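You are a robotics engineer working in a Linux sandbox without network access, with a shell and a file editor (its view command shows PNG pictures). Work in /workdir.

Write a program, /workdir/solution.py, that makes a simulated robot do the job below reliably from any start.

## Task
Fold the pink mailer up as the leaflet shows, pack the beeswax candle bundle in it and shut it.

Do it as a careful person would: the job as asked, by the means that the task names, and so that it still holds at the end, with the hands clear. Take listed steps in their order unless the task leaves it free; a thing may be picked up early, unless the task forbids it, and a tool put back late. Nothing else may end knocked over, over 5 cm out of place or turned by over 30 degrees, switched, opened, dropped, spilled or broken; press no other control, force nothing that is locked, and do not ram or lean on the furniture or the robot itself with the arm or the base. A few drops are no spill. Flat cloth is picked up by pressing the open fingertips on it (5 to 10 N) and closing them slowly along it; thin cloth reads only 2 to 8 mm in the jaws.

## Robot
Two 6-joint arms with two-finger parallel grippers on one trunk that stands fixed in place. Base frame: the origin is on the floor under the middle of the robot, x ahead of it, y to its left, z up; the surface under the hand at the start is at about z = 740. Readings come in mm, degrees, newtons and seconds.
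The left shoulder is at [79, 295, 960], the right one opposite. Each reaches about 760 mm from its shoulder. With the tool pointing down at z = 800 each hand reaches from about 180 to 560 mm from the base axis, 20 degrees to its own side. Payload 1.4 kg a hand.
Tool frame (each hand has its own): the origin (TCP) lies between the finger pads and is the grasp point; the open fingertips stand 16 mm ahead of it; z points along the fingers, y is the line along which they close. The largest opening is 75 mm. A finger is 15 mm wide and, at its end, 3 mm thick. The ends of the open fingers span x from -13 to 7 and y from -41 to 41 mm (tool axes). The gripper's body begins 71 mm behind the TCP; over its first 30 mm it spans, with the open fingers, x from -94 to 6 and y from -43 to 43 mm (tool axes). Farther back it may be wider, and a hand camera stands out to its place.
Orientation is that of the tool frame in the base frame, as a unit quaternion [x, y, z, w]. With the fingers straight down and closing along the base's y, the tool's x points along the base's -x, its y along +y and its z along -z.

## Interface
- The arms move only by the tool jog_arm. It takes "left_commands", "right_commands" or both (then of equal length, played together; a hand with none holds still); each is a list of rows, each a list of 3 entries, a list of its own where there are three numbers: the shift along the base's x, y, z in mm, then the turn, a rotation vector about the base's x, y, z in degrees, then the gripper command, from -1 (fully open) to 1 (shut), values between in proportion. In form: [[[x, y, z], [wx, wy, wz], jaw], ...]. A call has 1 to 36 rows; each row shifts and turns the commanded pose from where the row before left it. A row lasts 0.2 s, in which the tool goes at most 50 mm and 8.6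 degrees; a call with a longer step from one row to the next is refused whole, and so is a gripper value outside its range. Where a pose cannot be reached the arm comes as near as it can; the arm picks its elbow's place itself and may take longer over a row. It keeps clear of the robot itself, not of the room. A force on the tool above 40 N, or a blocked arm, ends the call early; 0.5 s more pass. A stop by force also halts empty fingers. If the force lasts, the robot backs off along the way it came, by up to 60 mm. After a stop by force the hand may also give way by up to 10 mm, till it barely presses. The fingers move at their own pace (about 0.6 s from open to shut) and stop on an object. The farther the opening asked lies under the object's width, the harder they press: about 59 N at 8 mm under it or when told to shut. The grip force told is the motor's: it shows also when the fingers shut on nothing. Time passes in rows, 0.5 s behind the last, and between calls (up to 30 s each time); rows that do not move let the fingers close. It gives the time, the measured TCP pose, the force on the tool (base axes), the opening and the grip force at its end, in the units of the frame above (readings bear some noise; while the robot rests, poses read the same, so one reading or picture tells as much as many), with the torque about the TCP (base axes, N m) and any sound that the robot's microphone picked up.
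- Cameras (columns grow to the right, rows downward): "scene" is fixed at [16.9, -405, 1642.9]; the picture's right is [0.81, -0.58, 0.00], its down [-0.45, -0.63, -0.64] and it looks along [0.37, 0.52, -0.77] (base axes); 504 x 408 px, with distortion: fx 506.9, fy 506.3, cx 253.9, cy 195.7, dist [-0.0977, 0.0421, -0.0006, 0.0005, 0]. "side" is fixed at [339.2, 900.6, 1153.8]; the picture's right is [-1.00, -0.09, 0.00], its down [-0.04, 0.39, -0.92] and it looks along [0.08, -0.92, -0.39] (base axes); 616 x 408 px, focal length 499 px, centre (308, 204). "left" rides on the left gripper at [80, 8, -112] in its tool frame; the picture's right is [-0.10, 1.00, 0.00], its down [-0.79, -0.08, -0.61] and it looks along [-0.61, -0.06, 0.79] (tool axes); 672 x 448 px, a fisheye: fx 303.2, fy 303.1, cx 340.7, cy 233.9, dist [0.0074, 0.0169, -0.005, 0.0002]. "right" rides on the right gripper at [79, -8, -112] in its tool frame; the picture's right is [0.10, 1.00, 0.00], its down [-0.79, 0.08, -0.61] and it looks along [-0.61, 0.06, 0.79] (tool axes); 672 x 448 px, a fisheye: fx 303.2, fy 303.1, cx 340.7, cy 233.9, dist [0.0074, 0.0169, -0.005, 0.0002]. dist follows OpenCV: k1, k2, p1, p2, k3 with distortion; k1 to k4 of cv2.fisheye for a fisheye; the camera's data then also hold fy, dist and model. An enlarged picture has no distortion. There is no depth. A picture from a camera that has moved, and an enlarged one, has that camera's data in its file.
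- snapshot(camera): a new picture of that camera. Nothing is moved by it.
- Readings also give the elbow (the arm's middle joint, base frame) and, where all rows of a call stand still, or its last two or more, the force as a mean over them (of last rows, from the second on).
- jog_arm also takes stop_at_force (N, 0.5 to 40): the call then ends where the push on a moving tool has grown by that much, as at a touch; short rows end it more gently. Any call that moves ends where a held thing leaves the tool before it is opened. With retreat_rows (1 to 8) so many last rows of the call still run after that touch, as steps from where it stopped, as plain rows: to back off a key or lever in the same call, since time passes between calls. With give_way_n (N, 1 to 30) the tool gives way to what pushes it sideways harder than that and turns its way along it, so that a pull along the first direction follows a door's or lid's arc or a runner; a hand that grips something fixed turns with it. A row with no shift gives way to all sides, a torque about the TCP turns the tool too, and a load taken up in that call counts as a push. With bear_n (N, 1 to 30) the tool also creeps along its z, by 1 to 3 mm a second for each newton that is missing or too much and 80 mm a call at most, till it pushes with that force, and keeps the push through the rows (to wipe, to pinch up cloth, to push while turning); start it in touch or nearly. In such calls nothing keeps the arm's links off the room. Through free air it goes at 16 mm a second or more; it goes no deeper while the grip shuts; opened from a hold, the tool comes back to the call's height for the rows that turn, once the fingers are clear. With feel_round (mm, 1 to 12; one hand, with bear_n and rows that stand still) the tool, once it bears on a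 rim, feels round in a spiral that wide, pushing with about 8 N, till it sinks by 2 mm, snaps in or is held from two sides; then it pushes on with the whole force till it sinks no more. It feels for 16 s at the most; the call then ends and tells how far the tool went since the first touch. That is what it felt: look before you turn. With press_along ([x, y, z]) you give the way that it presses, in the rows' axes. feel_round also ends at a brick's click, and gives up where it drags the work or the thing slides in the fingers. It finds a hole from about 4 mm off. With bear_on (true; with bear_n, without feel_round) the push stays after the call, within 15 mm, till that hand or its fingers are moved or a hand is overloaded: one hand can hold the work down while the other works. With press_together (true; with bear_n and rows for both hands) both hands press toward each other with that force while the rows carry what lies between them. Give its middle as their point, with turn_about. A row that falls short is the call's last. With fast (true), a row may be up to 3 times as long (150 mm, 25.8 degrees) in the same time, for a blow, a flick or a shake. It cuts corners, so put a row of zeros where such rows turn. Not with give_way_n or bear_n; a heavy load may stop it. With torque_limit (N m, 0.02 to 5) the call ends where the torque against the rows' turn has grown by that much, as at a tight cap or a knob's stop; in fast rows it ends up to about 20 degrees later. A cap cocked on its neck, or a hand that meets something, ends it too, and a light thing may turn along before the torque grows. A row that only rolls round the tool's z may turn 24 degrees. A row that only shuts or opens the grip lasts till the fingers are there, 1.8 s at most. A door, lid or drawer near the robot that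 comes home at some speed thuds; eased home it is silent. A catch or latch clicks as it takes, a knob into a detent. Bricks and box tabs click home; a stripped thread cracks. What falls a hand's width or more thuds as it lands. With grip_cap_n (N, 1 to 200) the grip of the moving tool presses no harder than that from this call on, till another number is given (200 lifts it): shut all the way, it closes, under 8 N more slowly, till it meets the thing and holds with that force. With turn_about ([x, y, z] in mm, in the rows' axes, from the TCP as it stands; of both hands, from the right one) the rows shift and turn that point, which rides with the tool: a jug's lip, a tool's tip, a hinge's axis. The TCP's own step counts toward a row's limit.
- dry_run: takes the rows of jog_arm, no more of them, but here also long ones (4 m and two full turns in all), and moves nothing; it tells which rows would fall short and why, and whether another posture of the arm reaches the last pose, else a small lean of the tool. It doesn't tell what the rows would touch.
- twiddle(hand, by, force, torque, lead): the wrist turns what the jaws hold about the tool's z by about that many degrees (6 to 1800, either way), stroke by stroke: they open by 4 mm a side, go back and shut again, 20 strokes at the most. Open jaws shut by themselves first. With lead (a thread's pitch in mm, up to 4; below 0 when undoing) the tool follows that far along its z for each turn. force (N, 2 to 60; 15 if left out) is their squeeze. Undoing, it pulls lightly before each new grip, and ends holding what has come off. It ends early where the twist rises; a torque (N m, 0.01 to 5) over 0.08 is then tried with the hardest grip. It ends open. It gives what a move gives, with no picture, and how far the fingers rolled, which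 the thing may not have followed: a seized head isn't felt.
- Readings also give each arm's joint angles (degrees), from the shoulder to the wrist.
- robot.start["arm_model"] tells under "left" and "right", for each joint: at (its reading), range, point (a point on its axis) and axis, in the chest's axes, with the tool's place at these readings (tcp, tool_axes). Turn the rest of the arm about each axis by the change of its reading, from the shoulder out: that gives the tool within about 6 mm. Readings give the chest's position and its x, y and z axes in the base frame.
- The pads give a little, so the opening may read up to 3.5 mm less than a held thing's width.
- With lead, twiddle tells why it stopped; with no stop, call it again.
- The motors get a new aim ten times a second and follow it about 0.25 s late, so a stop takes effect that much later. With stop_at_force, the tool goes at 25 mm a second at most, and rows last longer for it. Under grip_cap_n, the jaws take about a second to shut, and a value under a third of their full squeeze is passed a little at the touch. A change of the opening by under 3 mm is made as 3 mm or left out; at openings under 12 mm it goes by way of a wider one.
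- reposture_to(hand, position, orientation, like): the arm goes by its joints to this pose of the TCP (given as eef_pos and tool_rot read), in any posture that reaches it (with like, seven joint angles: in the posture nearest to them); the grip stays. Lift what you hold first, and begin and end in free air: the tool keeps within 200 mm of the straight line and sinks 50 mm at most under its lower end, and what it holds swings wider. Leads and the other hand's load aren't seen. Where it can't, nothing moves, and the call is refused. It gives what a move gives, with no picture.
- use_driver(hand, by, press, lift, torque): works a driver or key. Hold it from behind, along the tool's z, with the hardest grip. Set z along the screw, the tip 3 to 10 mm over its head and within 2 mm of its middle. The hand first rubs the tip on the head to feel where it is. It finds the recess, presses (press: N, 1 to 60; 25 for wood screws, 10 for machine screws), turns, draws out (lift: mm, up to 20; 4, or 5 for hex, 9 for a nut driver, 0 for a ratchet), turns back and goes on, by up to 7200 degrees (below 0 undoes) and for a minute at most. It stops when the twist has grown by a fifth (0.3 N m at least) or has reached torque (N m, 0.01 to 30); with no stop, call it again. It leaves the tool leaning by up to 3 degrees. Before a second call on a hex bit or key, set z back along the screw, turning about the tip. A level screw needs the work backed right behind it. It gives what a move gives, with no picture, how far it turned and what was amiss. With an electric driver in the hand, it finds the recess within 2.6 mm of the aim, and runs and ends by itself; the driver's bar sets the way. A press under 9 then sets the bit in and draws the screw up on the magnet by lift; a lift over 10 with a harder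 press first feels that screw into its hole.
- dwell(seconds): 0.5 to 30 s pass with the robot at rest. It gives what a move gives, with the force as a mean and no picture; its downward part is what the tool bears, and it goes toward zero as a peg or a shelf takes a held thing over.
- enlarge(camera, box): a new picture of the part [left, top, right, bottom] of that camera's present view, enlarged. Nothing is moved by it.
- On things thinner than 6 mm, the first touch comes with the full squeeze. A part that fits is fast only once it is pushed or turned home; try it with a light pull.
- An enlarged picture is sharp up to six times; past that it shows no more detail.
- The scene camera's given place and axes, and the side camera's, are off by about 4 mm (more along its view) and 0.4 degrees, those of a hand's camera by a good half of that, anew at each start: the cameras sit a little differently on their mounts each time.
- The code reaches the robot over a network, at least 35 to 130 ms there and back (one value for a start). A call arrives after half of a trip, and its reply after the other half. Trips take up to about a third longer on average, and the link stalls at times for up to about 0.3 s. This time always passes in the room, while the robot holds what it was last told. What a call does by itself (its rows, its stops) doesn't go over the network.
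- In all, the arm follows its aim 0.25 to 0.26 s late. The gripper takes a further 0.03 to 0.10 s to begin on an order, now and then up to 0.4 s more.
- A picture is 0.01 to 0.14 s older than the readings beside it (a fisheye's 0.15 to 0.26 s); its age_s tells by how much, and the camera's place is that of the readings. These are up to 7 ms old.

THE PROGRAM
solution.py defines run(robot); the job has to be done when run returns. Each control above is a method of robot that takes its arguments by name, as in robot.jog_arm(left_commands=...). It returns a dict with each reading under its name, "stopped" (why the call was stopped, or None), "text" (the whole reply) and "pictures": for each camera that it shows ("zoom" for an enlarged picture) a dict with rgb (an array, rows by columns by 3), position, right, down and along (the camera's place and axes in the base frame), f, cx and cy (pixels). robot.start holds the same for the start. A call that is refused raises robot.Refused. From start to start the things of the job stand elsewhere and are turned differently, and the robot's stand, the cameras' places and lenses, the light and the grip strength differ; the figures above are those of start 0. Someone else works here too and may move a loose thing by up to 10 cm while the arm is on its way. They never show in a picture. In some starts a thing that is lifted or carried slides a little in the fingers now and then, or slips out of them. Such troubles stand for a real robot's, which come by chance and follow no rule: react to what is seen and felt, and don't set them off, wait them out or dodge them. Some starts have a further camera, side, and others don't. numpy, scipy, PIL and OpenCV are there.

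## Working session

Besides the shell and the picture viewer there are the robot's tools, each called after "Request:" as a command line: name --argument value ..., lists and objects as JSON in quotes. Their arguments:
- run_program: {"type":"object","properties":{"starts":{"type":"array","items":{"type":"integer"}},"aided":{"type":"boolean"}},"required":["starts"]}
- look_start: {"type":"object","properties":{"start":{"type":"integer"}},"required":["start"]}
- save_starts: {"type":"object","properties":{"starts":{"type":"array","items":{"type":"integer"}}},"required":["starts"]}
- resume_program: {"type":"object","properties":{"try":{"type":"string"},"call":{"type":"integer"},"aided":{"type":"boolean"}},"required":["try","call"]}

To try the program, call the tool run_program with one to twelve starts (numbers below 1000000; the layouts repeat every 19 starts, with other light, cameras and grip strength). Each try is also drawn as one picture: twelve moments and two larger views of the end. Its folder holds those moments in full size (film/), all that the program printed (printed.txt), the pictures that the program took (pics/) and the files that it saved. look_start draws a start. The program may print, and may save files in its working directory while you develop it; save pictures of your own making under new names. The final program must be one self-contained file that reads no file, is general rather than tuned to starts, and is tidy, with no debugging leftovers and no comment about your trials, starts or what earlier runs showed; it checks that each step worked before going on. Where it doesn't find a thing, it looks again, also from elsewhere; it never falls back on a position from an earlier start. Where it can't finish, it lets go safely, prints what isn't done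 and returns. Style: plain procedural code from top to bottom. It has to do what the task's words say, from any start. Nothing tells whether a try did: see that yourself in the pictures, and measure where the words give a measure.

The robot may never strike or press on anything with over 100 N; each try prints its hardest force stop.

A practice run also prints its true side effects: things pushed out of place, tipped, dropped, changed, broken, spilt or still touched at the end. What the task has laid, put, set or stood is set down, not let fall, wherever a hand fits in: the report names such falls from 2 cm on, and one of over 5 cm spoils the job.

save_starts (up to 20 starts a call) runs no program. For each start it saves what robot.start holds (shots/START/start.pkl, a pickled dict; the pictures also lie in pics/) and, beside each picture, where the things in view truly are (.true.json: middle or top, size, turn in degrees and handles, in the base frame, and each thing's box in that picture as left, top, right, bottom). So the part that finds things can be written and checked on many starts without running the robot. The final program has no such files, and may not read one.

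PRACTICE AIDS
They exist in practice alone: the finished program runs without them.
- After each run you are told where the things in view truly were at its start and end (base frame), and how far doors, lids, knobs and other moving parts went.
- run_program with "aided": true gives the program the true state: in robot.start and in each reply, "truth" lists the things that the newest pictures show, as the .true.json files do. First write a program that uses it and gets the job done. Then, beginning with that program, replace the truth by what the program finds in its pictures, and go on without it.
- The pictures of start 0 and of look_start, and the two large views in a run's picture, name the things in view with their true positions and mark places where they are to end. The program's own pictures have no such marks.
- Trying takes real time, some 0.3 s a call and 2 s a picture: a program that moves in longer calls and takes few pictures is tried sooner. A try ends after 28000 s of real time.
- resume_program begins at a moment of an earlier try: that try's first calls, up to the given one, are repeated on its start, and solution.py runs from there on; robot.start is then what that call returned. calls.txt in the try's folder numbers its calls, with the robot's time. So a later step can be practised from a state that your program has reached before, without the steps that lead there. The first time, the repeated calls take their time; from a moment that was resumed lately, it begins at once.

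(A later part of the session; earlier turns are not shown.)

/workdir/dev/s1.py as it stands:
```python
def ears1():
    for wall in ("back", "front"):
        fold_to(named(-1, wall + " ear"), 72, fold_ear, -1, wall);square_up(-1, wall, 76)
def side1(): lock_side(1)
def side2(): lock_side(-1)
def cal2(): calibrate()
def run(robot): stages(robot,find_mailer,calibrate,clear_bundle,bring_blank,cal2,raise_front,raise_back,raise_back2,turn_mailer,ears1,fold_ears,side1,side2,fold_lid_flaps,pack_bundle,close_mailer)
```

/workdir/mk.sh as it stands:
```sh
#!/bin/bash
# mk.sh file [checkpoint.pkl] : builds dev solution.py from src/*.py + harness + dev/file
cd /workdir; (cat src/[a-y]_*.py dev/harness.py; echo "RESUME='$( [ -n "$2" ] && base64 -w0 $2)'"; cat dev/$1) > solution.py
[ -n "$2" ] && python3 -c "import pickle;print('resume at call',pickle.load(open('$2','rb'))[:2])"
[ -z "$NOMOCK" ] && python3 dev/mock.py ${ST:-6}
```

```bash
cd /workdir; cat src/c_vision.py; cat dev/harness.py
```

```text
# ---------------------------------------------------------------- seeing

def take_picture(camera):
    """A camera's new picture with its tint (above 0 on pink card, below 0 on the green table), its pinkness from
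    0 to 1, and where no dark part of the robot is in the way."""
    picture = dict(S["robot"].snapshot(camera=camera)["pictures"][camera], name=camera)
    red, green, blue = cv2.GaussianBlur(picture["rgb"].astype("f4"), (0, 0), 0.7).transpose(2, 0, 1)
    tint = (red - green) / (red + green + 20)
    pink = np.clip((tint - np.maximum(0.9 * green - blue, 0) / (green + 10) - 0.02) / 0.1, 0, 1)
    dark = cleaned((abs(tint) < 0.075) & (green < 0.62 * np.percentile(green, 80)), 6)
    picture.update(tint=tint, pink=pink, clear=1 - cv2.dilate(dark, np.ones((5, 5))).astype("f4"))
    if camera in ARM:
        picture["q"] = read_joints(S["reading"], camera)
    return picture


def cleaned(mask, width=3):
    return cv2.morphologyEx(mask.astype("u1"), cv2.MORPH_OPEN, np.ones((width, width)))


def screws(axes, points):
    """The motion of space (shift over turn) for a degree about each of these axes through its point."""
    return np.radians(np.c_[np.cross(points, axes), axes]).T


def camera_of(picture):
    """The camera's true place and axes, and how each part of the belief moves it."""
    name, slot = picture["name"], BELIEF["slot"]
    place = np.array(picture["position"])
    axes = Rotation.from_matrix(np.array([picture["right"], picture["down"], picture["along"]]).T).as_matrix()
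    moves = np.zeros((6, len(BELIEF["mean"])))
    if name in ARM:
        tcp, tool = forward(ARM[name]["chain"], picture["q"])[:2]
        true_q = picture["q"] + np.radians(value(name + " joints") + value("play"))
        true_tcp, true_tool, jacobian, points = forward(ARM[name]["chain"], true_q)
        turn = true_tool @ tool.T
        place, axes = true_tcp + value(name + " shift") + turn @ (place - tcp), turn @ axes
        moves[:, slot[name + " joints"]] = moves[:, slot["play"]] = screws(jacobian[3:].T, points)
        moves[:, slot[name + " shift"]] = np.eye(6, 3)
    moves[:, slot[name]] = np.c_[np.r_[axes, np.zeros((3, 3))], screws(axes.T, place)]
    return place + axes @ value(name)[:3], axes @ turned(value(name)[3:]), moves


def project(picture, camera, points):
    seen = (points - camera[0]) @ camera[1]
    x, y, z = seen[..., 0], seen[..., 1], seen[..., 2]
    k = picture.get("dist", np.zeros(5))
    if picture.get("model") == "fisheye":
        radius = np.hypot(x, y) + 1e-9
        off = np.minimum(np.arctan2(radius, z), 1.6)
        gain = off * np.polyval([*k[::-1], 1], off ** 2) / radius
        x, y = x * gain, y * gain
    else:
        x, y = x / np.maximum(z, 1), y / np.maximum(z, 1)
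        square = np.minimum(x * x + y * y, 1)
        gain = np.polyval([k[4], k[1], k[0], 1], square)
        x, y = (x * gain + 2 * k[2] * x * y + k[3] * (square + 2 * x * x),
                y * gain + 2 * k[3] * x * y + k[2] * (square + 2 * y * y))
    return np.stack([x * picture["f"] + picture["cx"], y * picture.get("fy", picture["f"]) + picture["cy"]], -1)


def sample(image, pixels):
    return cv2.remap(image, pixels[..., 0].astype("f4"), pixels[..., 1].astype("f4"), cv2.INTER_LINEAR)


def unit(vectors):
    return vectors / (np.linalg.norm(vectors, axis=-1, keepdims=True) + 1e-9)


def depth_to_card(places, eye, rays):
    """How far these rays go before they meet the mailer."""
    depth = np.full(len(rays), np.inf)
    for name, (turn, shift) in places.items():
        start, ways = (eye - shift) @ turn, rays @ turn
        for face in (0, CARD):
            far = (face - start[2]) / (ways[:, 2] + 1e-9)
            depth = np.where(covers(PANELS[name], start + far[:, None] * ways) & (far > 0), np.minimum(depth, far), depth)
    return depth


def visible_rim(eye):
    """Where an eye sees pink end, against the room or at the card's grey cut: points, ways outward and panels."""
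    places, parts = panel_places(), []
    for index, (name, (turn, shift)) in enumerate(places.items()):
        if name in BELIEF["locked"] and name.endswith("ear"):
            continue
        points, ways = PANELS[name]["rim"]
        points, ways, outward = points @ turn.T + shift, ways @ turn.T, np.cross(ways, UP) @ turn.T
        facing = np.sign((eye - points[0]) @ turn[:, 2]) * turn[:, 2]
        across = unit(np.cross(ways, points - eye))
        across *= np.sign((across * outward).sum(1))[:, None]
        band = -CARD * across @ facing
        parts.append(np.c_[points + facing * CARD / 2, across, band, PANELS[name]["cut"], np.full(len(points), index)])
    parts = np.vstack(parts)
    points, across, band, cut, panel = parts[:, :3], parts[:, 3:6], parts[:, 6:7], parts[:, 7] > 0, parts[:, 8].astype(int)
    far_side = points + np.maximum(band, 0) * across
    probes = np.vstack([points - 3.5 * across, points - 1.2 * across, far_side + 1.2 * across, far_side + 3.5 * across])
    depth = depth_to_card(places, eye, unit(probes - eye)).reshape(4, -1) - np.linalg.norm(points - eye, axis=1)
    inside, outside = np.isfinite(depth[:2]).all(0), np.isfinite(depth[2:])
    grey = cut & (band[:, 0] > 1.2) & (depth[2] > -3) & (depth[1] > -25)
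    near, far = inside & (grey | ~outside.any(0)), grey & outside.all(0)
    return np.r_[points[near], far_side[far]], np.r_[across[near], -across[far]], np.r_[panel[near], panel[far]]


def rim_pixels(picture, camera, rim):
    """Each rim point's pixel and the normal there."""
    points, across = rim[:2]
    pixels = project(picture, camera, points)
    along = project(picture, camera, points + np.cross(across, unit(points - camera[0]))) - pixels
    normal = unit(along[:, ::-1] * [1, -1])
    return pixels, normal * np.sign(((project(picture, camera, points + across) - pixels) * normal).sum(1))[:, None]


def find_edges(picture, pixels, normal, reach):
    """Along each normal the offset at which pink ends, and whether it ends within reach."""
    steps = np.arange(-np.ceil(reach.max()) - 3, np.ceil(reach.max()) + 3.1, 0.5)
    lines = pixels[:, None] + steps[:, None] * normal[:, None]
    pink, clear = sample(picture["pink"], lines), sample(picture["clear"], lines)
    fall, steps = pink[:, 2:-6] - pink[:, 6:-2], steps[4:-4]
    peak = (fall >= np.roll(fall, 1, 1)) & (fall >= np.roll(fall, -1, 1)) & (fall > 0.2) & (abs(steps) < reach[:, None])
    peak &= (pink[:, :-8] > 0.7) & (clear[:, 8:] > 0.5)
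    best = np.clip((peak / (1 + abs(steps))).argmax(1), 1, len(steps) - 2)
    before, top, after = (fall[np.arange(len(best)), best + k] for k in (-1, 0, 1))
    return steps[best] + 0.25 * np.clip((before - after) / np.minimum(before - 2 * top + after, -1e-6), -1, 1), peak.any(1)


def edge_slopes(picture, camera, rim, normal):
    """By how many pixels each rim point moves along its normal with each part of the belief; pixels a mm."""
    points, panel, slot = rim[0], rim[2], BELIEF["slot"]
    pixels = project(picture, camera, points)
    pull = np.array([((project(picture, camera, points + way) - pixels) * normal).sum(1) for way in np.eye(3)]).T
    wrench = np.c_[pull, np.cross(points, pull)]
    slopes = -wrench @ camera[2]
    slopes[:, slot["place"]] = wrench @ np.c_[np.eye(6, 2), screws(UP[None], from_box((0, 0, 0)))]
    for name, (turn, shift) in list(panel_places().items())[1:]:
        carried = np.array([name in hinges_of(child) for child in PANELS])[panel]
        hinge = screws((turn @ PANELS[name]["axis"])[None], turn @ PANELS[name]["crease"] + shift)
        slopes[:, slot[name]] = carried[:, None] * (wrench @ hinge)
    return slopes, np.linalg.norm(pull, axis=1)


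def fit_edges(picture, prior, reaches):
    """Moves the belief so that the mailer's rim lies on the picture's edges; gives the new covariance."""
    cov, weights = BELIEF["cov"], np.linalg.inv(BELIEF["cov"])
    for widest in reaches:
        camera = camera_of(picture)
        rim = visible_rim(camera[0])
        pixels, normal = rim_pixels(picture, camera, rim)
        slopes, scale = edge_slopes(picture, camera, rim, normal)
        reach = np.minimum(3 + 3 * np.sqrt(((slopes @ BELIEF["cov"]) * slopes).sum(1)), widest)
        offset, found = find_edges(picture, pixels, normal, reach)
        slopes, offset, noise = slopes[found], offset[found], 0.8 + 0.7 * scale[found]
        step = np.zeros(len(prior))
        for _ in range(6):
            trust = 1 / (1 + ((offset - slopes @ step) / (0.5 + widest / 5)) ** 2) / noise ** 2
            cov = np.linalg.inv(weights + (slopes.T * trust) @ slopes)
            step = cov @ (slopes.T @ (trust * offset) + weights @ (prior - BELIEF["mean"]))
        BELIEF["mean"] += step
    return (cov + cov.T) / 2


def evidence(picture, reach):
    """For each rim point up to 1 where the picture bears it out, below 0 where it speaks against it; its panel."""
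    camera = camera_of(picture)
    rim = visible_rim(camera[0])
    pixels, normal = rim_pixels(picture, camera, rim)
    offset, found = find_edges(picture, pixels, normal, np.full(len(pixels), reach))
    clear = sample(picture["clear"], pixels[:, None] + normal[:, None] * [[-reach], [0], [reach]]).min(1)
    return np.where(found, 1 - (offset / reach) ** 2, -0.6 * clear), rim[2]


def scan_fold(picture, name, expected):
    """Tries a fold at many angles and keeps the one that the picture and the expectation favour."""
    spread = doubt(name)[0]
    lowest = -40 if name == "lid" else -22 if name.endswith(("ear", "wing", "tuck")) else -2
    tries, scores = np.unique(np.clip(expected + np.arange(-3 * spread, 3 * spread, 2.5), lowest, 125)), []
    for degrees in tries:
        value(name)[:] = degrees
        scores.append(evidence(picture, 6)[0].sum() - ((degrees - expected) / spread) ** 2)
    value(name)[:] = tries[np.argmax(scores)]


def search_place(picture, span, turns):
    """Tries the mailer at many places round the expected one and keeps the best."""
    camera, (x, y, yaw) = camera_of(picture), value("place")
    grid = np.arange(-span, span + 1, 9.0)
    shifts = np.array(np.meshgrid(grid, grid, [0.0])).reshape(3, -1, 1).transpose(1, 2, 0)
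    kind = cv2.blur((2 * picture["pink"] - 1) * picture["clear"], (3, 3))
    best = (-np.inf, x, y, yaw)
    for turn in turns:
        value("place")[:] = x, y, yaw + turn
        points, across = (part[::4] for part in visible_rim(camera[0])[:2])
        inside, outside = (sample(kind, project(picture, camera, points + step * across + shifts)) for step in (-7, 7))
        score = np.maximum(np.minimum(inside, -outside), 0).sum(1) + 0.7 * np.minimum(inside, 0).sum(1)
        best = max(best, (score.max(), *(shifts[score.argmax(), 0, :2] + (x, y)), wrap(yaw + turn)))
    value("place")[:] = best[1:]


def settle(picture, prior):
    """Fits the mailer to a picture, scanning the doubtful folds; gives the covariance, the votes and their panels."""
    fit_edges(picture, prior, (30, 18, 10, 6))
    for name in FOLDS:
        if doubt(name)[0] > 4.5:
            scan_fold(picture, name, prior[BELIEF["slot"][name]][0])
    return fit_edges(picture, prior, (9, 6, 4, 3)), *evidence(picture, 3.5)


def fit_mailer(picture):
    """Brings the belief in line with a picture, trying again on panels that it speaks against; gives the votes."""
    prior = BELIEF["mean"].copy()
    if doubt("place")[0] > 25:
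        turns = np.arange(-180, 180, 5)
        search_place(picture, min(2.5 * doubt("place")[0], 300), turns[abs(turns) < 3 * doubt("place")[2]])
        if doubt("place")[0] > 200:
            prior = BELIEF["mean"].copy()
    cov, votes, panels = settle(picture, prior)
    for index, name in enumerate(FOLDS, 1):
        if votes[panels == index].sum() < -3 and votes.clip(0).sum() > 25 and name not in BELIEF["locked"]:
            kept = {key: BELIEF[key].copy() for key in ("mean", "cov")}
            for hinge in hinges_of(name):
                expect(hinge, angle(hinge), 25)
            again = settle(picture, prior)
            if min(again[1].clip(0).sum() - votes.clip(0).sum(), again[1].sum() - votes.sum()) > 8:
                cov, votes, panels = again
            else:
                BELIEF.update(kept)
    BELIEF["cov"] = cov
    return votes.clip(0).sum(), -votes.clip(None, 0).sum()


def shaken(shift, bend=0):
    """The mailer may have been shifted by about so many mm, and its folds bent by about so many degrees."""
    expect("place", value("place"), np.array([1, 1, 0.4]) * shift)
    for name in FOLDS:
        expect(name, angle(name), bend)


def see(picture, guesses=({},), shifts=(0, 10, 45)):
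    """Fits the mailer to a picture under each guess at some folds, with ever more doubt till the two agree well.

    It keeps the best fit; where none will do, it leaves the belief as it was and gives False.
    """
    mean, cov = BELIEF["mean"], BELIEF["cov"]
    best = dict(score=-np.inf, close=False, mean=mean, cov=cov)
    for level, shift in enumerate(shifts):
        for guess in guesses:
            BELIEF.update(mean=mean.copy(), cov=cov.copy())
            settled("play", 0, PLAY)
            for name, degrees in guess.items():
                settled(name, degrees, 7)
            shaken(shift)
            pro, contra = fit_mailer(picture)
            score = pro - 1.5 * contra - 10 * level - 3 * (guess is not guesses[0])
            S.setdefault("fits", []).append((level, round(pro), round(contra)))  #D
            if pro > 25 + 2 * contra and score > best["score"]:
                best = dict(BELIEF, score=score, close=contra < 4 + pro / 6)
                S["votes"] = pro, contra, level  #D
        if best["close"]:
            break
    BELIEF.update(mean=best["mean"], cov=best["cov"])
    return best["score"] > -np.inf


def fingertip_near(picture, pixel):
    """The middle of the dark fingertip's end near this pixel."""
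    window = np.mgrid[-16:16:0.25, -14:14:0.25][::-1].transpose(1, 2, 0) + pixel
    light = sample(picture["rgb"].max(2).astype("f4"), window)
    dark = light < (np.percentile(light, 4) + np.percentile(light[:24], 10)) / 2
    blobs = cv2.connectedComponents(dark.astype("u1"))[1]
    return window[blobs == np.bincount(blobs[-1], dark[-1]).argmax()][:480].mean(0)


def see_fingertips(picture):
    """The open fingertips in a hand's picture tell how its camera sits on the hand."""
    hand, cov = picture["name"], BELIEF["cov"]
    tip, tool = fingertips(hand, picture["q"] + np.radians(value("play")))
    ends = tip + np.array([(4.3, k * (opening(hand) / 2 + 2.5), -1) for k in (-1, 1)]) @ tool.T
    expected = project(picture, camera_of(picture), ends)
    slopes = np.zeros((4, len(cov)))
    for k in np.arange(len(cov))[BELIEF["slot"][hand]]:
        BELIEF["mean"][k] += 1
        slopes[:, k] = (project(picture, camera_of(picture), ends) - expected).ravel()
        BELIEF["mean"][k] -= 1
    miss = np.array([fingertip_near(picture, pixel) - pixel for pixel in expected]).ravel()
    weights = np.linalg.inv(slopes @ cov @ slopes.T + 1.2 * np.eye(4))
    if miss @ weights @ miss < 16:
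        gain = cov @ slopes.T @ weights
        BELIEF["mean"] += gain @ miss
        BELIEF["cov"] = cov - gain @ slopes @ cov


def follow(picture, guesses=({},)):
    """Finds the mailer in a hand's picture; gives by how many mm it lies off the expected place."""
    before = value("place").copy()
    if not see(picture, guesses):
        if not see(take_picture("scene"), guesses, [45]):
            raise Trouble("the mailer is not seen where it should be")
        see(picture, guesses)
    return np.linalg.norm((value("place") - before) * [1, 1, 2])


def look(hand, *guesses):
    """Looks at the mailer with a hand's camera; each guess is a dict of angles that some folds may have."""
    shaken(2, 0.5)
    return follow(take_picture(hand), guesses or [{}])


def top_view(picture, height):
    """Points 2 mm apart on a level plane, the picture's colours there, and which lie within the green table."""
    points = np.mgrid[40:760:2.0, -680:600:2.0, TABLE + height:TABLE + height + 1][..., 0].transpose(1, 2, 0)
    pixels = project(picture, camera_of(picture), points)
    table = cleaned(sample(picture["tint"], pixels) < -0.06, 9)
    if table.any():
        cv2.fillConvexPoly(table, cv2.convexHull(cv2.findNonZero(table)), 1)
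    return points[..., :2], sample(picture["rgb"], pixels).astype("f4").transpose(2, 0, 1), table > 0


def find_bundle(picture):
    """The middle and direction of the yellow wax in a picture and whether the whole bundle shows, or None."""
    points, (red, green, blue), table = top_view(picture, 24)
    wax = cleaned(table & (red > green) & (green > 1.6 * blue + 8))
    if wax.sum() < 30:
        return None
    densest = points.reshape(-1, 2)[cv2.blur(wax.astype("f4"), (41, 41)).argmax()]
    spots = points[(wax > 0) & (np.linalg.norm(points - densest, axis=2) < 150)]
    axes = np.linalg.eigh(np.cov(spots.T))[1]
    low, high = np.percentile(spots @ axes, (1, 99), axis=0)
    width, length = high - low
    return dict(centre=axes @ (low + high) / 2, yaw=np.degrees(np.arctan2(axes[1, 1], axes[0, 1])),
                whole=42 < width < 72 and 118 < length < 156)


# ======== dev harness
import pickle,base64
np.set_printoptions(precision=1,suppress=True,linewidth=200)
TRUE={'front wall':'front','back wall':'back','lid':'lid','tuck flap':'tuck'}
for _s in('left','right'):
    for _a,_b in(('front ear','front ear'),('back ear','back ear'),('lid wing','wing'),('outer wall','outer'),('wall top','top'),('inner wall','inner')): TRUE[_s+' '+_a]=_s+' '+_b
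def MOCK(): return getattr(S['robot'],'mock',0) is True
def note_truth(r):
    T=S.setdefault('true',{})
    for t in r.get('truth') or []:
        n=t['name']
        if n=='pink mailer': T['box']=(*t['centre'],t['yaw'],t.get('tilt'))
        elif n=='beeswax candle bundle': T['bundle']=(*t['centre'],t['yaw'])
        elif 'now' in t: T[TRUE[n[12:]]]=t['now'];S.setdefault('seen',{})[TRUE[n[12:]]]=r.get('clock',S['reading']['clock']+.01)
class Counted:
    def __init__(s,r,n): s.r=r;s.n=n
    def __getattr__(s,k):
        f=getattr(s.r,k)
        if not callable(f) or k=='Refused': return f
        def g(**a):
            s.n+=1;r=f(**a);note_truth(r)
            if k in('jog_arm','dwell'):
                ex=[l for l in r['text'].split('\n') if l and not any(l.startswith(k) for k in('clock','left_','right_','chest','left joints allow','right joints allow','stops so far'))]
                if ex: print('  !!',r['clock'],ex,*([r[h+'_ft_force'] for h in ARM] if r['stopped'] else []))
            return r
        return g
def short(k): return 'lid' if k=='lid' else ''.join(w[0] for w in k.split())+('' if ' ' in k else k[1])
def show(tag='',shot=None,only=None):
    if MOCK(): return
    if shot: S['robot'].snapshot(camera=shot)
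    T=S.get('true',{});now=max(S.get('seen',{0:0}).values())
    o=' '.join(f"{short(k)}={v:.0f}{'' if S['seen'][k]==now else '?'}"+(f'/{angle(k):.0f}' if abs(v-angle(k))>3 else '') for k,v in T.items() if k in PANELS and max(abs(v),abs(angle(k)))>2.5 and (any(x in k for x in only) if only else abs(v-90)>7 or abs(v-angle(k))>3 or 'wing' in k or k in('lid','tuck')))
    if 'box' in T and not only: o+=f" | box {to_box(np.array(T['box'][:3])).round()} {wrap(T['box'][3]-value('place')[2]):.0f}"+(f" tilt {T['box'][4]}" if T['box'][4] else '')
    print(f"[{S['reading']['clock']:.0f}] {tag}: {o}".replace('. ',' ').replace('.]',']'))
def err(h):
    if MOCK(): return ''
    m=measured(h);a=aimed(h);A=box_frame()[0]
    return f"e{(m[0]-a['tip'])@A} r{turn_of(m[1]@a['tool'].T)@A} F{np.round(np.array(S['reading'][h+'_ft_force'])@A)} w{opening(h):.1f} g{S['reading'][h+'_finger_force']:.0f}".replace('. ',' ').replace('.]',']').replace('  ',' ')
def ignore(*k): S['ignore']=k
def tru(k): return S.get('true',{}).get(k,0)
_see=see
CHEAT=False
SIDE=("front","back","outer","top","inner")
_print=print
def print(*a,**k):
    if MOCK(): return _print(*a,**k)
    with open("log.txt","a") as f: _print(*a,**k,file=f)
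def see(pic,*a):
    pickle.dump((ARM,BELIEF,{k:v for k,v in pic.items() if k not in('pink','tint','clear')},S.get('true'),a),open(f"see_{S.get('nsee',0)+1:03d}.pkl",'wb'))
    if CHEAT:
        for k in PANELS:
            if k in S.get('true',{}):
                i=BELIEF['slot'][k];value(k)[:]=S['true'][k];BELIEF['cov'][i,:]=0;BELIEF['cov'][:,i]=0;BELIEF['cov'][i,i]=1
    S['fits']=[];ok=_see(pic,*a);S['nsee']=S.get('nsee',0)+1
    if not ok: print('SEE FAILED',S['nsee'],pic['name'],S['fits'])
    elif not MOCK():
        T=S['true'];now=max(S['seen'].values());bad=[f'{short(k)} {T[k]:.0f}/{angle(k):.0f}({doubt(k)[0]:.0f})' for k in FOLDS if k in T and S['seen'][k]==now and abs(T[k]-angle(k))>(10 if k[-3:] in('ear','top','ner') else 6)]
        e=to_box(np.array(T['box'][:3]))[:2].round()
        if S['votes'][2] or np.linalg.norm(e)>12: bad+=[f"level {S['votes'][2]} {e} {S['fits']}"]
        if bad: print('  see',S['nsee'],pic['name'][0],*bad)
    return ok
def photo(name,point=None,size=70,cam='side'):
    if MOCK(): return
    c=S['cams'][cam]
    x,y=project(c,camera_of(dict(c,name=cam)),from_box(point if point is not None else (0,0,60)));Hh,Ww=c['shape']
    x=min(max(x,size),Ww-size);y=min(max(y,size),Hh-size)
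    im=S['robot'].enlarge(camera=cam,box=[int(x-size),int(y-size),int(x+size),int(y+size)])['pictures']['zoom']['rgb']
    cv2.imwrite(f'ph_{name}.png',(255*(im[...,::-1]/255.)**.7).astype('u1'))
def load_belief(B,T):
    if 'locked' in B: return BELIEF.update(B)
    start_belief();new=np.concatenate([np.arange(999)[BELIEF['slot'][k]] for k in B['slot']]);BELIEF['mean'][new]=B['mean'];BELIEF['cov'][np.ix_(new,new)]=B['cov']
    for s in('left','right'):
        if T.get(s+' top',0)>81 and T.get(s+' outer',0)>87 and 88<T.get(s+' inner',0)<99: locked(1 if s=='right' else -1)
def stages(robot,*steps):
    ck=pickle.loads(base64.b64decode(RESUME)) if RESUME else None
    robot=Counted(robot,ck[0] if ck else 0);names=[f.__name__ for f in steps]
    if ck:
        ARM.update(ck[2]);load_belief(ck[3],ck[4]['true']);S.update(ck[4]);S['robot']=robot
        for h in ARM: ARM[h].setdefault('strain',np.zeros(6));ARM[h].setdefault('checks',0)
        S.setdefault('hold',None);S.setdefault('clicks',0);S.setdefault('inside',False)
        if MOCK(): robot.r.P={h:ARM[h]['command'] for h in ARM};robot.r.r=dict(S['reading'],truth=[])
        steps=steps[names.index(ck[1])+1:]
    else:
        S.update(robot=robot,reading=robot.start);note_truth(robot.start);start_belief();start_arms()
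        S['cams']={k:dict({a:b for a,b in v.items() if a!='rgb'},shape=v['rgb'].shape[:2]) for k,v in robot.start['pictures'].items()}
    for f in steps:
        S['stage']=f.__name__;S['ignore']=()
        try: f() if MOCK() else stage(f)
        except Trouble as e:
            if MOCK(): raise
            print('TROUBLE',e);_print(S['stage'],'TROUBLE',str(e)[:80]);show('end');return
        show('end')
        if not MOCK():
            st={k:({a:b for a,b in v.items() if a!='pictures'} if k=='reading' else v) for k,v in S.items() if k!='robot'}
            pickle.dump((robot.n,f.__name__,ARM,BELIEF,st),open(f'ck_{f.__name__}.pkl','wb'));print(f'== {f.__name__} call {robot.n}')

EDGE={14:303,13:250,16:250}
def layout():
    L=[(445,175),(233,217),(309,56),(312,102),(276,292),(352,92),(323,268),(303,-69),(385,165),(312,97),(328,188),(322,77),(264,147),(398,123),(479,18),(269,149),(386,48),(321,130),(388,251)]
    return int(np.argmin(np.linalg.norm(np.array(L)-S['true']['box'][:2],axis=1)))
```

```bash
cd /workdir; time ./mockall.sh 'UNR|Error|Troub' 5 8 10 11 12 14 16 18; cat src/a_model.py | sed -n 1,207p
```

```text
import re

import cv2
import numpy as np
from scipy.spatial.transform import Rotation

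TABLE = 740.0
CARD = 2.6
PRESS = 22.0
JOINTS = [0, 1, 3, 4, 5, 6]
STIFFNESS = np.array([80, 80, 80, 11.5, 10, 10])
PLAY = [0.1, 0.12, 0.15, 0.3, 0.3, 0.3]
TIP = np.array([0, 0, 16.0])
UP = np.array([0, 0, 1.0])
DOWN = np.diag([-1.0, 1, -1])
HAND_CORNERS = np.array([(x, y * k, z) for k in (-1, 1) for x, y, z in (
    (0, 38, 0), (-94, 50, -65), (6, 50, -65), (-94, 43, -100), (104, 22, -120), (104, 22, -155), (-73, 29, -150),
    (-73, 29, -215), (-15, 29, -215))])

S = {}
ARM = {}
BELIEF = {}


class Trouble(Exception):
    """A step that could not be done."""


# ---------------------------------------------------------------- rotations

def cross(a, b):
    return np.array([a[1] * b[2] - a[2] * b[1], a[2] * b[0] - a[0] * b[2], a[0] * b[1] - a[1] * b[0]])


def about(axis, radians):
    x, y, z = axis
    k = np.array([[0, -z, y], [z, 0, -x], [-y, x, 0]])
    return np.eye(3) + np.sin(radians) * k + (1 - np.cos(radians)) * k @ k


def yawed(degrees):
    return about(UP, np.radians(degrees))


def turned(vector):
    return Rotation.from_rotvec(np.radians(vector)).as_matrix()


def turn_of(matrix):
    return np.degrees(Rotation.from_matrix(matrix).as_rotvec())


def angle_about(axis, a, b):
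    return np.arctan2(axis @ cross(a, b), a @ b - (a @ axis) * (b @ axis))


def wrap(degrees):
    return (degrees + 180) % 360 - 180


def cos(degrees):
    return np.cos(np.radians(degrees))


def sin(degrees):
    return np.sin(np.radians(degrees))


# ---------------------------------------------------------------- the mailer

def both_halves(half):
    return half + [(-u, v) for u, v in half[::-1]]


def rim_of(outline):
    """Points along an outline, about 5 mm apart, and the way along it at each."""
    points, ways = [], []
    for a, b in zip(outline, np.roll(outline, -1, 0)):
        length = np.linalg.norm(b - a)
        count = int(length / 5.5)
        points += [a + (b - a) * (k + 0.5) / count for k in range(count)]
        ways += [(b - a) / length] * count
    return np.c_[points, np.full(len(points), CARD / 2)], np.c_[ways, np.zeros(len(ways))]


def covers(panel, points):
    """Which of these points of the flat blank lie on a panel."""
    u, v = np.clip((points[:, :2] + 275) * 2 + 0.5, 0, 1099).astype(int).T
    return panel["filled"][v, u] > 0


def build_panels():
    """Each panel's parent, crease (a point and the way out from it) and outline in the flat blank."""
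    ear = [(92.4, 57.4), (139.3, 57.4), (143.2, 61.4), (143.2, 87.3), (118.3, 101.6), (92.4, 103.6)]
    inner = [(153.7, 51.7), (203.7, 48.7), (203.7, 41), (206.7, 37), (206.7, 20), (203.7, 17)]
    wing = [(84.6, 108.7), (91.5, 109.7), (97.5, 113), (105.5, 119.5), (113.5, 129.6), (120.5, 141),
            (127.2, 153), (127.2, 189.7), (84.6, 204.3)]
    table = {
        "base": (None, (0, 0), (0, 1), both_halves([(95.7, -54), (95.7, 54)])),
        "front": ("base", (0, -54), (0, -1),
                  both_halves([(4, -95.2), (9.5, -100), (11, -105.4), (93.6, -105.4), (93.6, -54)])),
        "back": ("base", (0, 54), (0, 1), both_halves([(93.6, 54), (93.6, 104.9)])),
        "lid": ("back", (0, 104.9), (0, 1), both_halves([(85.7, 104.9), (85.7, 209.7)])),
        "tuck": ("lid", (0, 209.7), (0, 1),
                 both_halves([(80.4, 209.7), (80.4, 234), (78.6, 242.5), (74, 249.7), (66.8, 254.3), (58.4, 256)]))}
    for side, k in (("left", -1), ("right", 1)):
        for name, parent, crease, outline in (
                ("front ear", "front", 92.4, [(u, -v) for u, v in ear]),
                ("back ear", "back", 92.4, ear),
                ("wing", "lid", 84.6, wing),
                ("outer", "base", 95.7, [(95.7, -55.9), (146.7, -55.9), (146.7, 55.9), (95.7, 55.9)]),
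                ("top", side + " outer", 146.7, [(146.7, -51.7), (153.7, -51.7), (153.7, 51.7), (146.7, 51.7)]),
                ("inner", side + " top", 153.7, inner + [(u, -v) for u, v in inner[::-1]])):
            table[side + " " + name] = (parent, (k * crease, 0), (k, 0), [(k * u, v) for u, v in outline])
    panels = {}
    for name, (parent, crease, out, outline) in table.items():
        outline = np.array(outline, float)
        if cv2.contourArea(outline.astype("f4"), oriented=True) < 0:
            outline = outline[::-1]
        filled = cv2.fillPoly(np.zeros((1100, 1100), "u1"), [((outline + 275) * 32).astype("i4")], 1, shift=4)
        panels[name] = dict(parent=parent, crease=np.array([*crease, CARD / 2]), axis=cross((*out, 0), UP),
                            outline=outline, rim=rim_of(outline), filled=filled)
    for name, panel in panels.items():
        beside = panel["rim"][0] + 0.8 * np.cross(panel["rim"][1], UP)
        panel["cut"] = ~np.any([covers(neighbour, beside) for key, neighbour in panels.items()
                                if key == panel["parent"] or neighbour["parent"] == name], axis=0)
    return panels


PANELS = build_panels()
FOLDS = list(PANELS)[1:]


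def hinges_of(name):
    """The panels whose creases carry this panel, its own among them."""
    return [] if name == "base" else hinges_of(PANELS[name]["parent"]) + [name]


def panel_places():
    """For each panel the turn and shift that carry it from the flat blank to where it is in the base frame."""
    places = {"base": box_frame()}
    for name, panel in PANELS.items():
        if panel["parent"]:
            turn, shift = places[panel["parent"]]
            fold = about(panel["axis"], np.radians(angle(name)))
            places[name] = (turn @ fold, shift + turn @ (panel["crease"] - fold @ panel["crease"]))
    return places


# ---------------------------------------------------------------- what is believed

def start_belief():
    """One vector with a covariance holds the mailer's place and folds and the errors of cameras and arms."""
    spreads = {"place": [300, 300, 100], "play": PLAY, **{name: [0.5] for name in FOLDS}}
    for camera in ("scene", "side"):
        spreads[camera] = [3, 3, 6, 0.4, 0.4, 0.4]
    for hand in ("left", "right"):
        spreads.update({hand: [1.5, 1.5, 2.5, 0.25, 0.25, 0.25], hand + " joints": [1, 1.5, 2, 2.5, 2.5, 2.5],
                        hand + " shift": [6, 2, 2]})
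    ends = np.cumsum([len(spread) for spread in spreads.values()])
    BELIEF.update(slot={name: slice(end - len(spread), end) for (name, spread), end in zip(spreads.items(), ends)},
                  mean=np.zeros(ends[-1]), cov=np.diag(np.concatenate(list(spreads.values())) ** 2.0), locked=set())


def value(name):
    return BELIEF["mean"][BELIEF["slot"][name]]


def doubt(name):
    return np.sqrt(np.diag(BELIEF["cov"])[BELIEF["slot"][name]])


def expect(name, mean, spread):
    """Something has changed, unless it is locked: it is now about there, within that spread."""
    if name not in BELIEF["locked"]:
        slot = BELIEF["slot"][name]
        BELIEF["mean"][slot] = mean
        BELIEF["cov"][slot, slot] += np.diag(np.ones(slot.stop - slot.start) * np.square(spread))


def settled(name, mean, spread):
    """Something is now about there, whatever was believed before."""
    if name not in BELIEF["locked"]:
        slot = BELIEF["slot"][name]
        BELIEF["cov"][slot, :] = BELIEF["cov"][:, slot] = 0
        expect(name, mean, spread)


def angle(name):
    return value(name)[0]


def box_frame():
    x, y, yaw = value("place")
    return yawed(yaw), np.array([x, y, TABLE])


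def from_box(point):
    axes, centre = box_frame()
    return centre + np.asarray(point, float) @ axes.T


def to_box(point):
    axes, centre = box_frame()
    return (point - centre) @ axes


real	3m15.226s
user	6m18.982s
sys	0m0.664s
```

```bash
cd /workdir; cp -r src src_096; NOMOCK=1 ./mk.sh s1.py
```

```text
(no output)
```

Request:
run_program --starts '[5,8,10,11,12,16,18,1,2,3,6,7]' --aided true

```text
start 5: the program ran to its end; ended at 1954 s after 1137 calls; force stops 0; side effects: none; picture: runs/096_start5/film.png
truly, at the start (base frame, mm): pink mailer middle [352.0, 92.0, 741.0], turned -106.0 degrees; beeswax candle bundle middle [448.0, -173.0, 757.0], turned 26.0 degrees; pink mailer inside top [356.0, 91.0, 743.0], turned -106.0 degrees; pink mailer left outer wall middle [386.0, 209.0, 741.0], turned to -0.0 degrees (shut 90.0, open 0.0); pink mailer left front ear middle [310.0, 225.0, 741.0], turned to -0.0 degrees (shut 90.0, open 0.0); pink mailer left wall top middle [394.0, 237.0, 741.0], turned to 0.0 degrees (shut 90.0, open 0.0); pink mailer left back ear middle [460.0, 182.0, 741.0], turned to 0.0 degrees (shut 90.0, open 0.0); pink mailer front wall middle [276.0, 114.0, 741.0], turned to 0.0 degrees (shut 90.0, open 0.0); pink mailer left inner wall middle [402.0, 264.0, 741.0], turned to 0.0 degrees (shut 90.0, open 0.0); pink mailer back wall middle [429.0, 70.0, 741.0], turned to -0.0 degrees (shut 90.0, open 0.0); pink mailer left lid wing middle [533.0, 147.0, 741.0], turned to 0.0 degrees (shut 90.0, open 0.0); pink mailer lid middle [504.0, 48.0, 741.0], turned to -0.0 degrees (shut 90.0, open 0.0); pink mailer right outer wall middle [319.0, -25.0, 741.0], turned to -0.0 degrees (shut 90.0, open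 0.0); pink mailer right front ear middle [245.0, 3.0, 741.0], turned to -0.0 degrees (shut 90.0, open 0.0); pink mailer right back ear middle [395.0, -41.0, 741.0], turned to 0.0 degrees (shut 90.0, open 0.0); pink mailer right wall top middle [311.0, -52.0, 741.0], turned to 0.0 degrees (shut 90.0, open 0.0)
truly, at the end (base frame, mm): pink mailer middle [502.0, 32.0, 741.0], turned -69.0 degrees; beeswax candle bundle middle [506.0, 30.0, 760.0], turned 107.0 degrees; pink mailer inside top [506.0, 33.0, 743.0], turned -69.0 degrees; pink mailer left lid wing middle [472.0, 112.0, 810.0], turned to 87.4 degrees (shut 90.0, open 0.0); pink mailer left wall top middle [469.0, 118.0, 793.0], turned to 84.0 degrees (shut 90.0, open 0.0); pink mailer left outer wall middle [468.0, 122.0, 767.0], turned to 89.5 degrees (shut 90.0, open 0.0); pink mailer left front ear middle [441.0, 108.0, 765.0], turned to 89.5 degrees (shut 90.0, open 0.0); pink mailer left inner wall middle [470.0, 115.0, 768.0], turned to 95.2 degrees (shut 90.0, open 0.0); pink mailer left back ear middle [498.0, 129.0, 766.0], turned to 89.5 degrees (shut 90.0, open 0.0); pink mailer right front ear middle [507.0, -66.0, 765.0], turned to 89.5 degrees (shut 90.0, open 0.0); pink mailer right lid wing middle [532.0, -47.0, 810.0], turned to 89.9 degrees (shut 90.0, open 0.0); pink mailer tuck flap middle [454.0, 13.0, 852.0], turned to 47.2 degrees (shut 90.0, open 0.0); pink mailer right wall top middle [535.0, -55.0, 793.0], turned to 84.7 degrees (shut 90.0, open 0.0); pink mailer right outer wall middle [536.0, -58.0, 767.0], turned to 89.5 degrees (shut 90.0, open 0.0); pink mailer right inner wall middle [534.0, -51.0, 768.0], turned to 94.5 degrees (shut 90.0, open 0.0); pink mailer front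 wall middle [452.0, 13.0, 767.0], turned to 90.6 degrees (shut 90.0, open 0.0)
truly, parts that move: pink mailer left outer wall turns from 90 (shut) to 0 (open) degrees: -0 at the start, -1.4 to 90.5 on the way, 89.5 at the end; pink mailer left front ear turns from 90 (shut) to 0 (open) degrees: -0 at the start, -27.8 to 143.3 on the way, 89.5 at the end; pink mailer left wall top turns from 90 (shut) to 0 (open) degrees: 0 at the start, -0.2 to 109.9 on the way, 84 at the end; pink mailer left back ear turns from 90 (shut) to 0 (open) degrees: 0 at the start, -12.9 to 144.5 on the way, 89.5 at the end; pink mailer front wall turns from 90 (shut) to 0 (open) degrees: 0 at the start, 0 to 148.1 on the way, 90.6 at the end; pink mailer left inner wall turns from 90 (shut) to 0 (open) degrees: 0 at the start, -1.6 to 111.3 on the way, 95.2 at the end; pink mailer back wall turns from 90 (shut) to 0 (open) degrees: -0 at the start, -0.4 to 142.3 on the way, 90.1 at the end; pink mailer left lid wing turns from 90 (shut) to 0 (open) degrees: 0 at the start, -0.9 to 148.4 on the way, 87.4 at the end
close_mailer TROUBLE shutting the lid did not work

start 8: the program ran to its end; ended at 1451 s after 781 calls; force stops 1, the hardest at 40 N; side effects: none; picture: runs/096_start8/film.png
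truly, at the start (base frame, mm): pink mailer middle [385.0, 165.0, 741.0], turned -70.0 degrees; beeswax candle bundle middle [454.0, -215.0, 757.0], turned 127.0 degrees; pink mailer inside top [389.0, 167.0, 743.0], turned -70.0 degrees; pink mailer front wall middle [311.0, 138.0, 741.0], turned to 0.0 degrees (shut 90.0, open 0.0); pink mailer left front ear middle [271.0, 247.0, 741.0], turned to -0.0 degrees (shut 90.0, open 0.0); pink mailer left outer wall middle [343.0, 279.0, 741.0], turned to -0.0 degrees (shut 90.0, open 0.0); pink mailer left wall top middle [333.0, 306.0, 741.0], turned to 0.0 degrees (shut 90.0, open 0.0); pink mailer left inner wall middle [323.0, 333.0, 741.0], turned to 0.0 degrees (shut 90.0, open 0.0); pink mailer right front ear middle [352.0, 30.0, 741.0], turned to -0.0 degrees (shut 90.0, open 0.0); pink mailer back wall middle [460.0, 193.0, 741.0], turned to -0.0 degrees (shut 90.0, open 0.0); pink mailer left back ear middle [418.0, 301.0, 741.0], turned to 0.0 degrees (shut 90.0, open 0.0); pink mailer right outer wall middle [427.0, 51.0, 741.0], turned to -0.0 degrees (shut 90.0, open 0.0); pink mailer right wall top middle [437.0, 24.0, 741.0], turned to 0.0 degrees (shut 90.0, open 0.0); pink mailer right back ear middle [499.0, 84.0, 741.0], turned to 0.0 degrees (shut 90.0, open 0.0); pink mailer right inner wall middle [447.0, -2.0, 741.0], turned to 0.0 degrees (shut 90.0, open 0.0); pink mailer lid middle [533.0, 220.0, 741.0], turned to -0.0 degrees (shut 90.0, open 0.0)
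truly, at the end (base frame, mm): pink mailer middle [377.0, -1.0, 741.0], turned -88.0 degrees; beeswax candle bundle middle [387.0, -7.0, 760.0], turned -90.0 degrees; pink mailer inside top [381.0, -1.0, 743.0], turned -88.0 degrees; pink mailer right wall top middle [381.0, -94.0, 793.0], turned to 84.4 degrees (shut 90.0, open 0.0); pink mailer right front ear middle [351.0, -95.0, 766.0], turned to 89.5 degrees (shut 90.0, open 0.0); pink mailer right outer wall middle [382.0, -97.0, 767.0], turned to 89.5 degrees (shut 90.0, open 0.0); pink mailer right inner wall middle [381.0, -90.0, 768.0], turned to 94.8 degrees (shut 90.0, open 0.0); pink mailer right lid wing middle [381.0, -86.0, 772.0], turned to 88.8 degrees (shut 90.0, open 0.0); pink mailer right back ear middle [411.0, -92.0, 765.0], turned to 89.5 degrees (shut 90.0, open 0.0); pink mailer left wall top middle [374.0, 92.0, 793.0], turned to 84.4 degrees (shut 90.0, open 0.0); pink mailer left front ear middle [343.0, 90.0, 766.0], turned to 89.5 degrees (shut 90.0, open 0.0); pink mailer left outer wall middle [373.0, 95.0, 767.0], turned to 89.5 degrees (shut 90.0, open 0.0); pink mailer left inner wall middle [374.0, 88.0, 768.0], turned to 94.7 degrees (shut 90.0, open 0.0); pink mailer left lid wing middle [374.0, 84.0, 772.0], turned to 88.8 degrees (shut 90.0, open 0.0); pink mailer left back ear middle [404.0, 93.0, 765.0], turned to 89.5 degrees (shut 90.0, open 0.0); pink mailer lid middle [378.0, -1.0, 790.0], turned to 91.4 degrees (shut 90.0, open 0.0)
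truly, parts that move: pink mailer front wall turns from 90 (shut) to 0 (open) degrees: 0 at the start, 0 to 147.7 on the way, 89.4 at the end; pink mailer left front ear turns from 90 (shut) to 0 (open) degrees: -0 at the start, -27.3 to 147.5 on the way, 89.5 at the end; pink mailer left outer wall turns from 90 (shut) to 0 (open) degrees: -0 at the start, -0.4 to 90.5 on the way, 89.5 at the end; pink mailer left wall top turns from 90 (shut) to 0 (open) degrees: 0 at the start, -0.1 to 116.3 on the way, 84.4 at the end; pink mailer left inner wall turns from 90 (shut) to 0 (open) degrees: 0 at the start, -1.6 to 111.7 on the way, 94.7 at the end; pink mailer right front ear turns from 90 (shut) to 0 (open) degrees: -0 at the start, -27.3 to 151.5 on the way, 89.5 at the end; pink mailer back wall turns from 90 (shut) to 0 (open) degrees: -0 at the start, -0.1 to 143.3 on the way, 91.1 at the end; pink mailer left back ear turns from 90 (shut) to 0 (open) degrees: 0 at the start, -15.2 to 142.1 on the way, 89.5 at the end

start 10: the program ran to its end; ended at 1083 s after 418 calls; force stops 0; side effects: none; picture: runs/096_start10/film.png
truly, at the start (base frame, mm): pink mailer middle [328.0, 188.0, 741.0], turned -145.0 degrees; beeswax candle bundle middle [430.0, -204.0, 757.0], turned -38.0 degrees; pink mailer inside top [330.0, 184.0, 743.0], turned -145.0 degrees; pink mailer front wall middle [283.0, 253.0, 741.0], turned to 0.0 degrees (shut 90.0, open 0.0); pink mailer left front ear middle [378.0, 318.0, 741.0], turned to -0.0 degrees (shut 90.0, open 0.0); pink mailer right lid wing middle [333.0, -1.0, 741.0], turned to 0.0 degrees (shut 90.0, open 0.0); pink mailer left outer wall middle [428.0, 257.0, 741.0], turned to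 -0.0 degrees (shut 90.0, open 0.0); pink mailer right back ear middle [277.0, 57.0, 741.0], turned to 0.0 degrees (shut 90.0, open 0.0); pink mailer left wall top middle [451.0, 273.0, 741.0], turned to 0.0 degrees (shut 90.0, open 0.0); pink mailer left inner wall middle [475.0, 289.0, 741.0], turned to 0.0 degrees (shut 90.0, open 0.0); pink mailer right inner wall middle [181.0, 86.0, 741.0], turned to 0.0 degrees (shut 90.0, open 0.0); pink mailer right wall top middle [204.0, 102.0, 741.0], turned to 0.0 degrees (shut 90.0, open 0.0); pink mailer left back ear middle [467.0, 189.0, 741.0], turned to 0.0 degrees (shut 90.0, open 0.0); pink mailer back wall middle [373.0, 122.0, 741.0], turned to -0.0 degrees (shut 90.0, open 0.0); pink mailer right front ear middle [188.0, 186.0, 741.0], turned to -0.0 degrees (shut 90.0, open 0.0); pink mailer right outer wall middle [228.0, 118.0, 741.0], turned to -0.0 degrees (shut 90.0, open 0.0)
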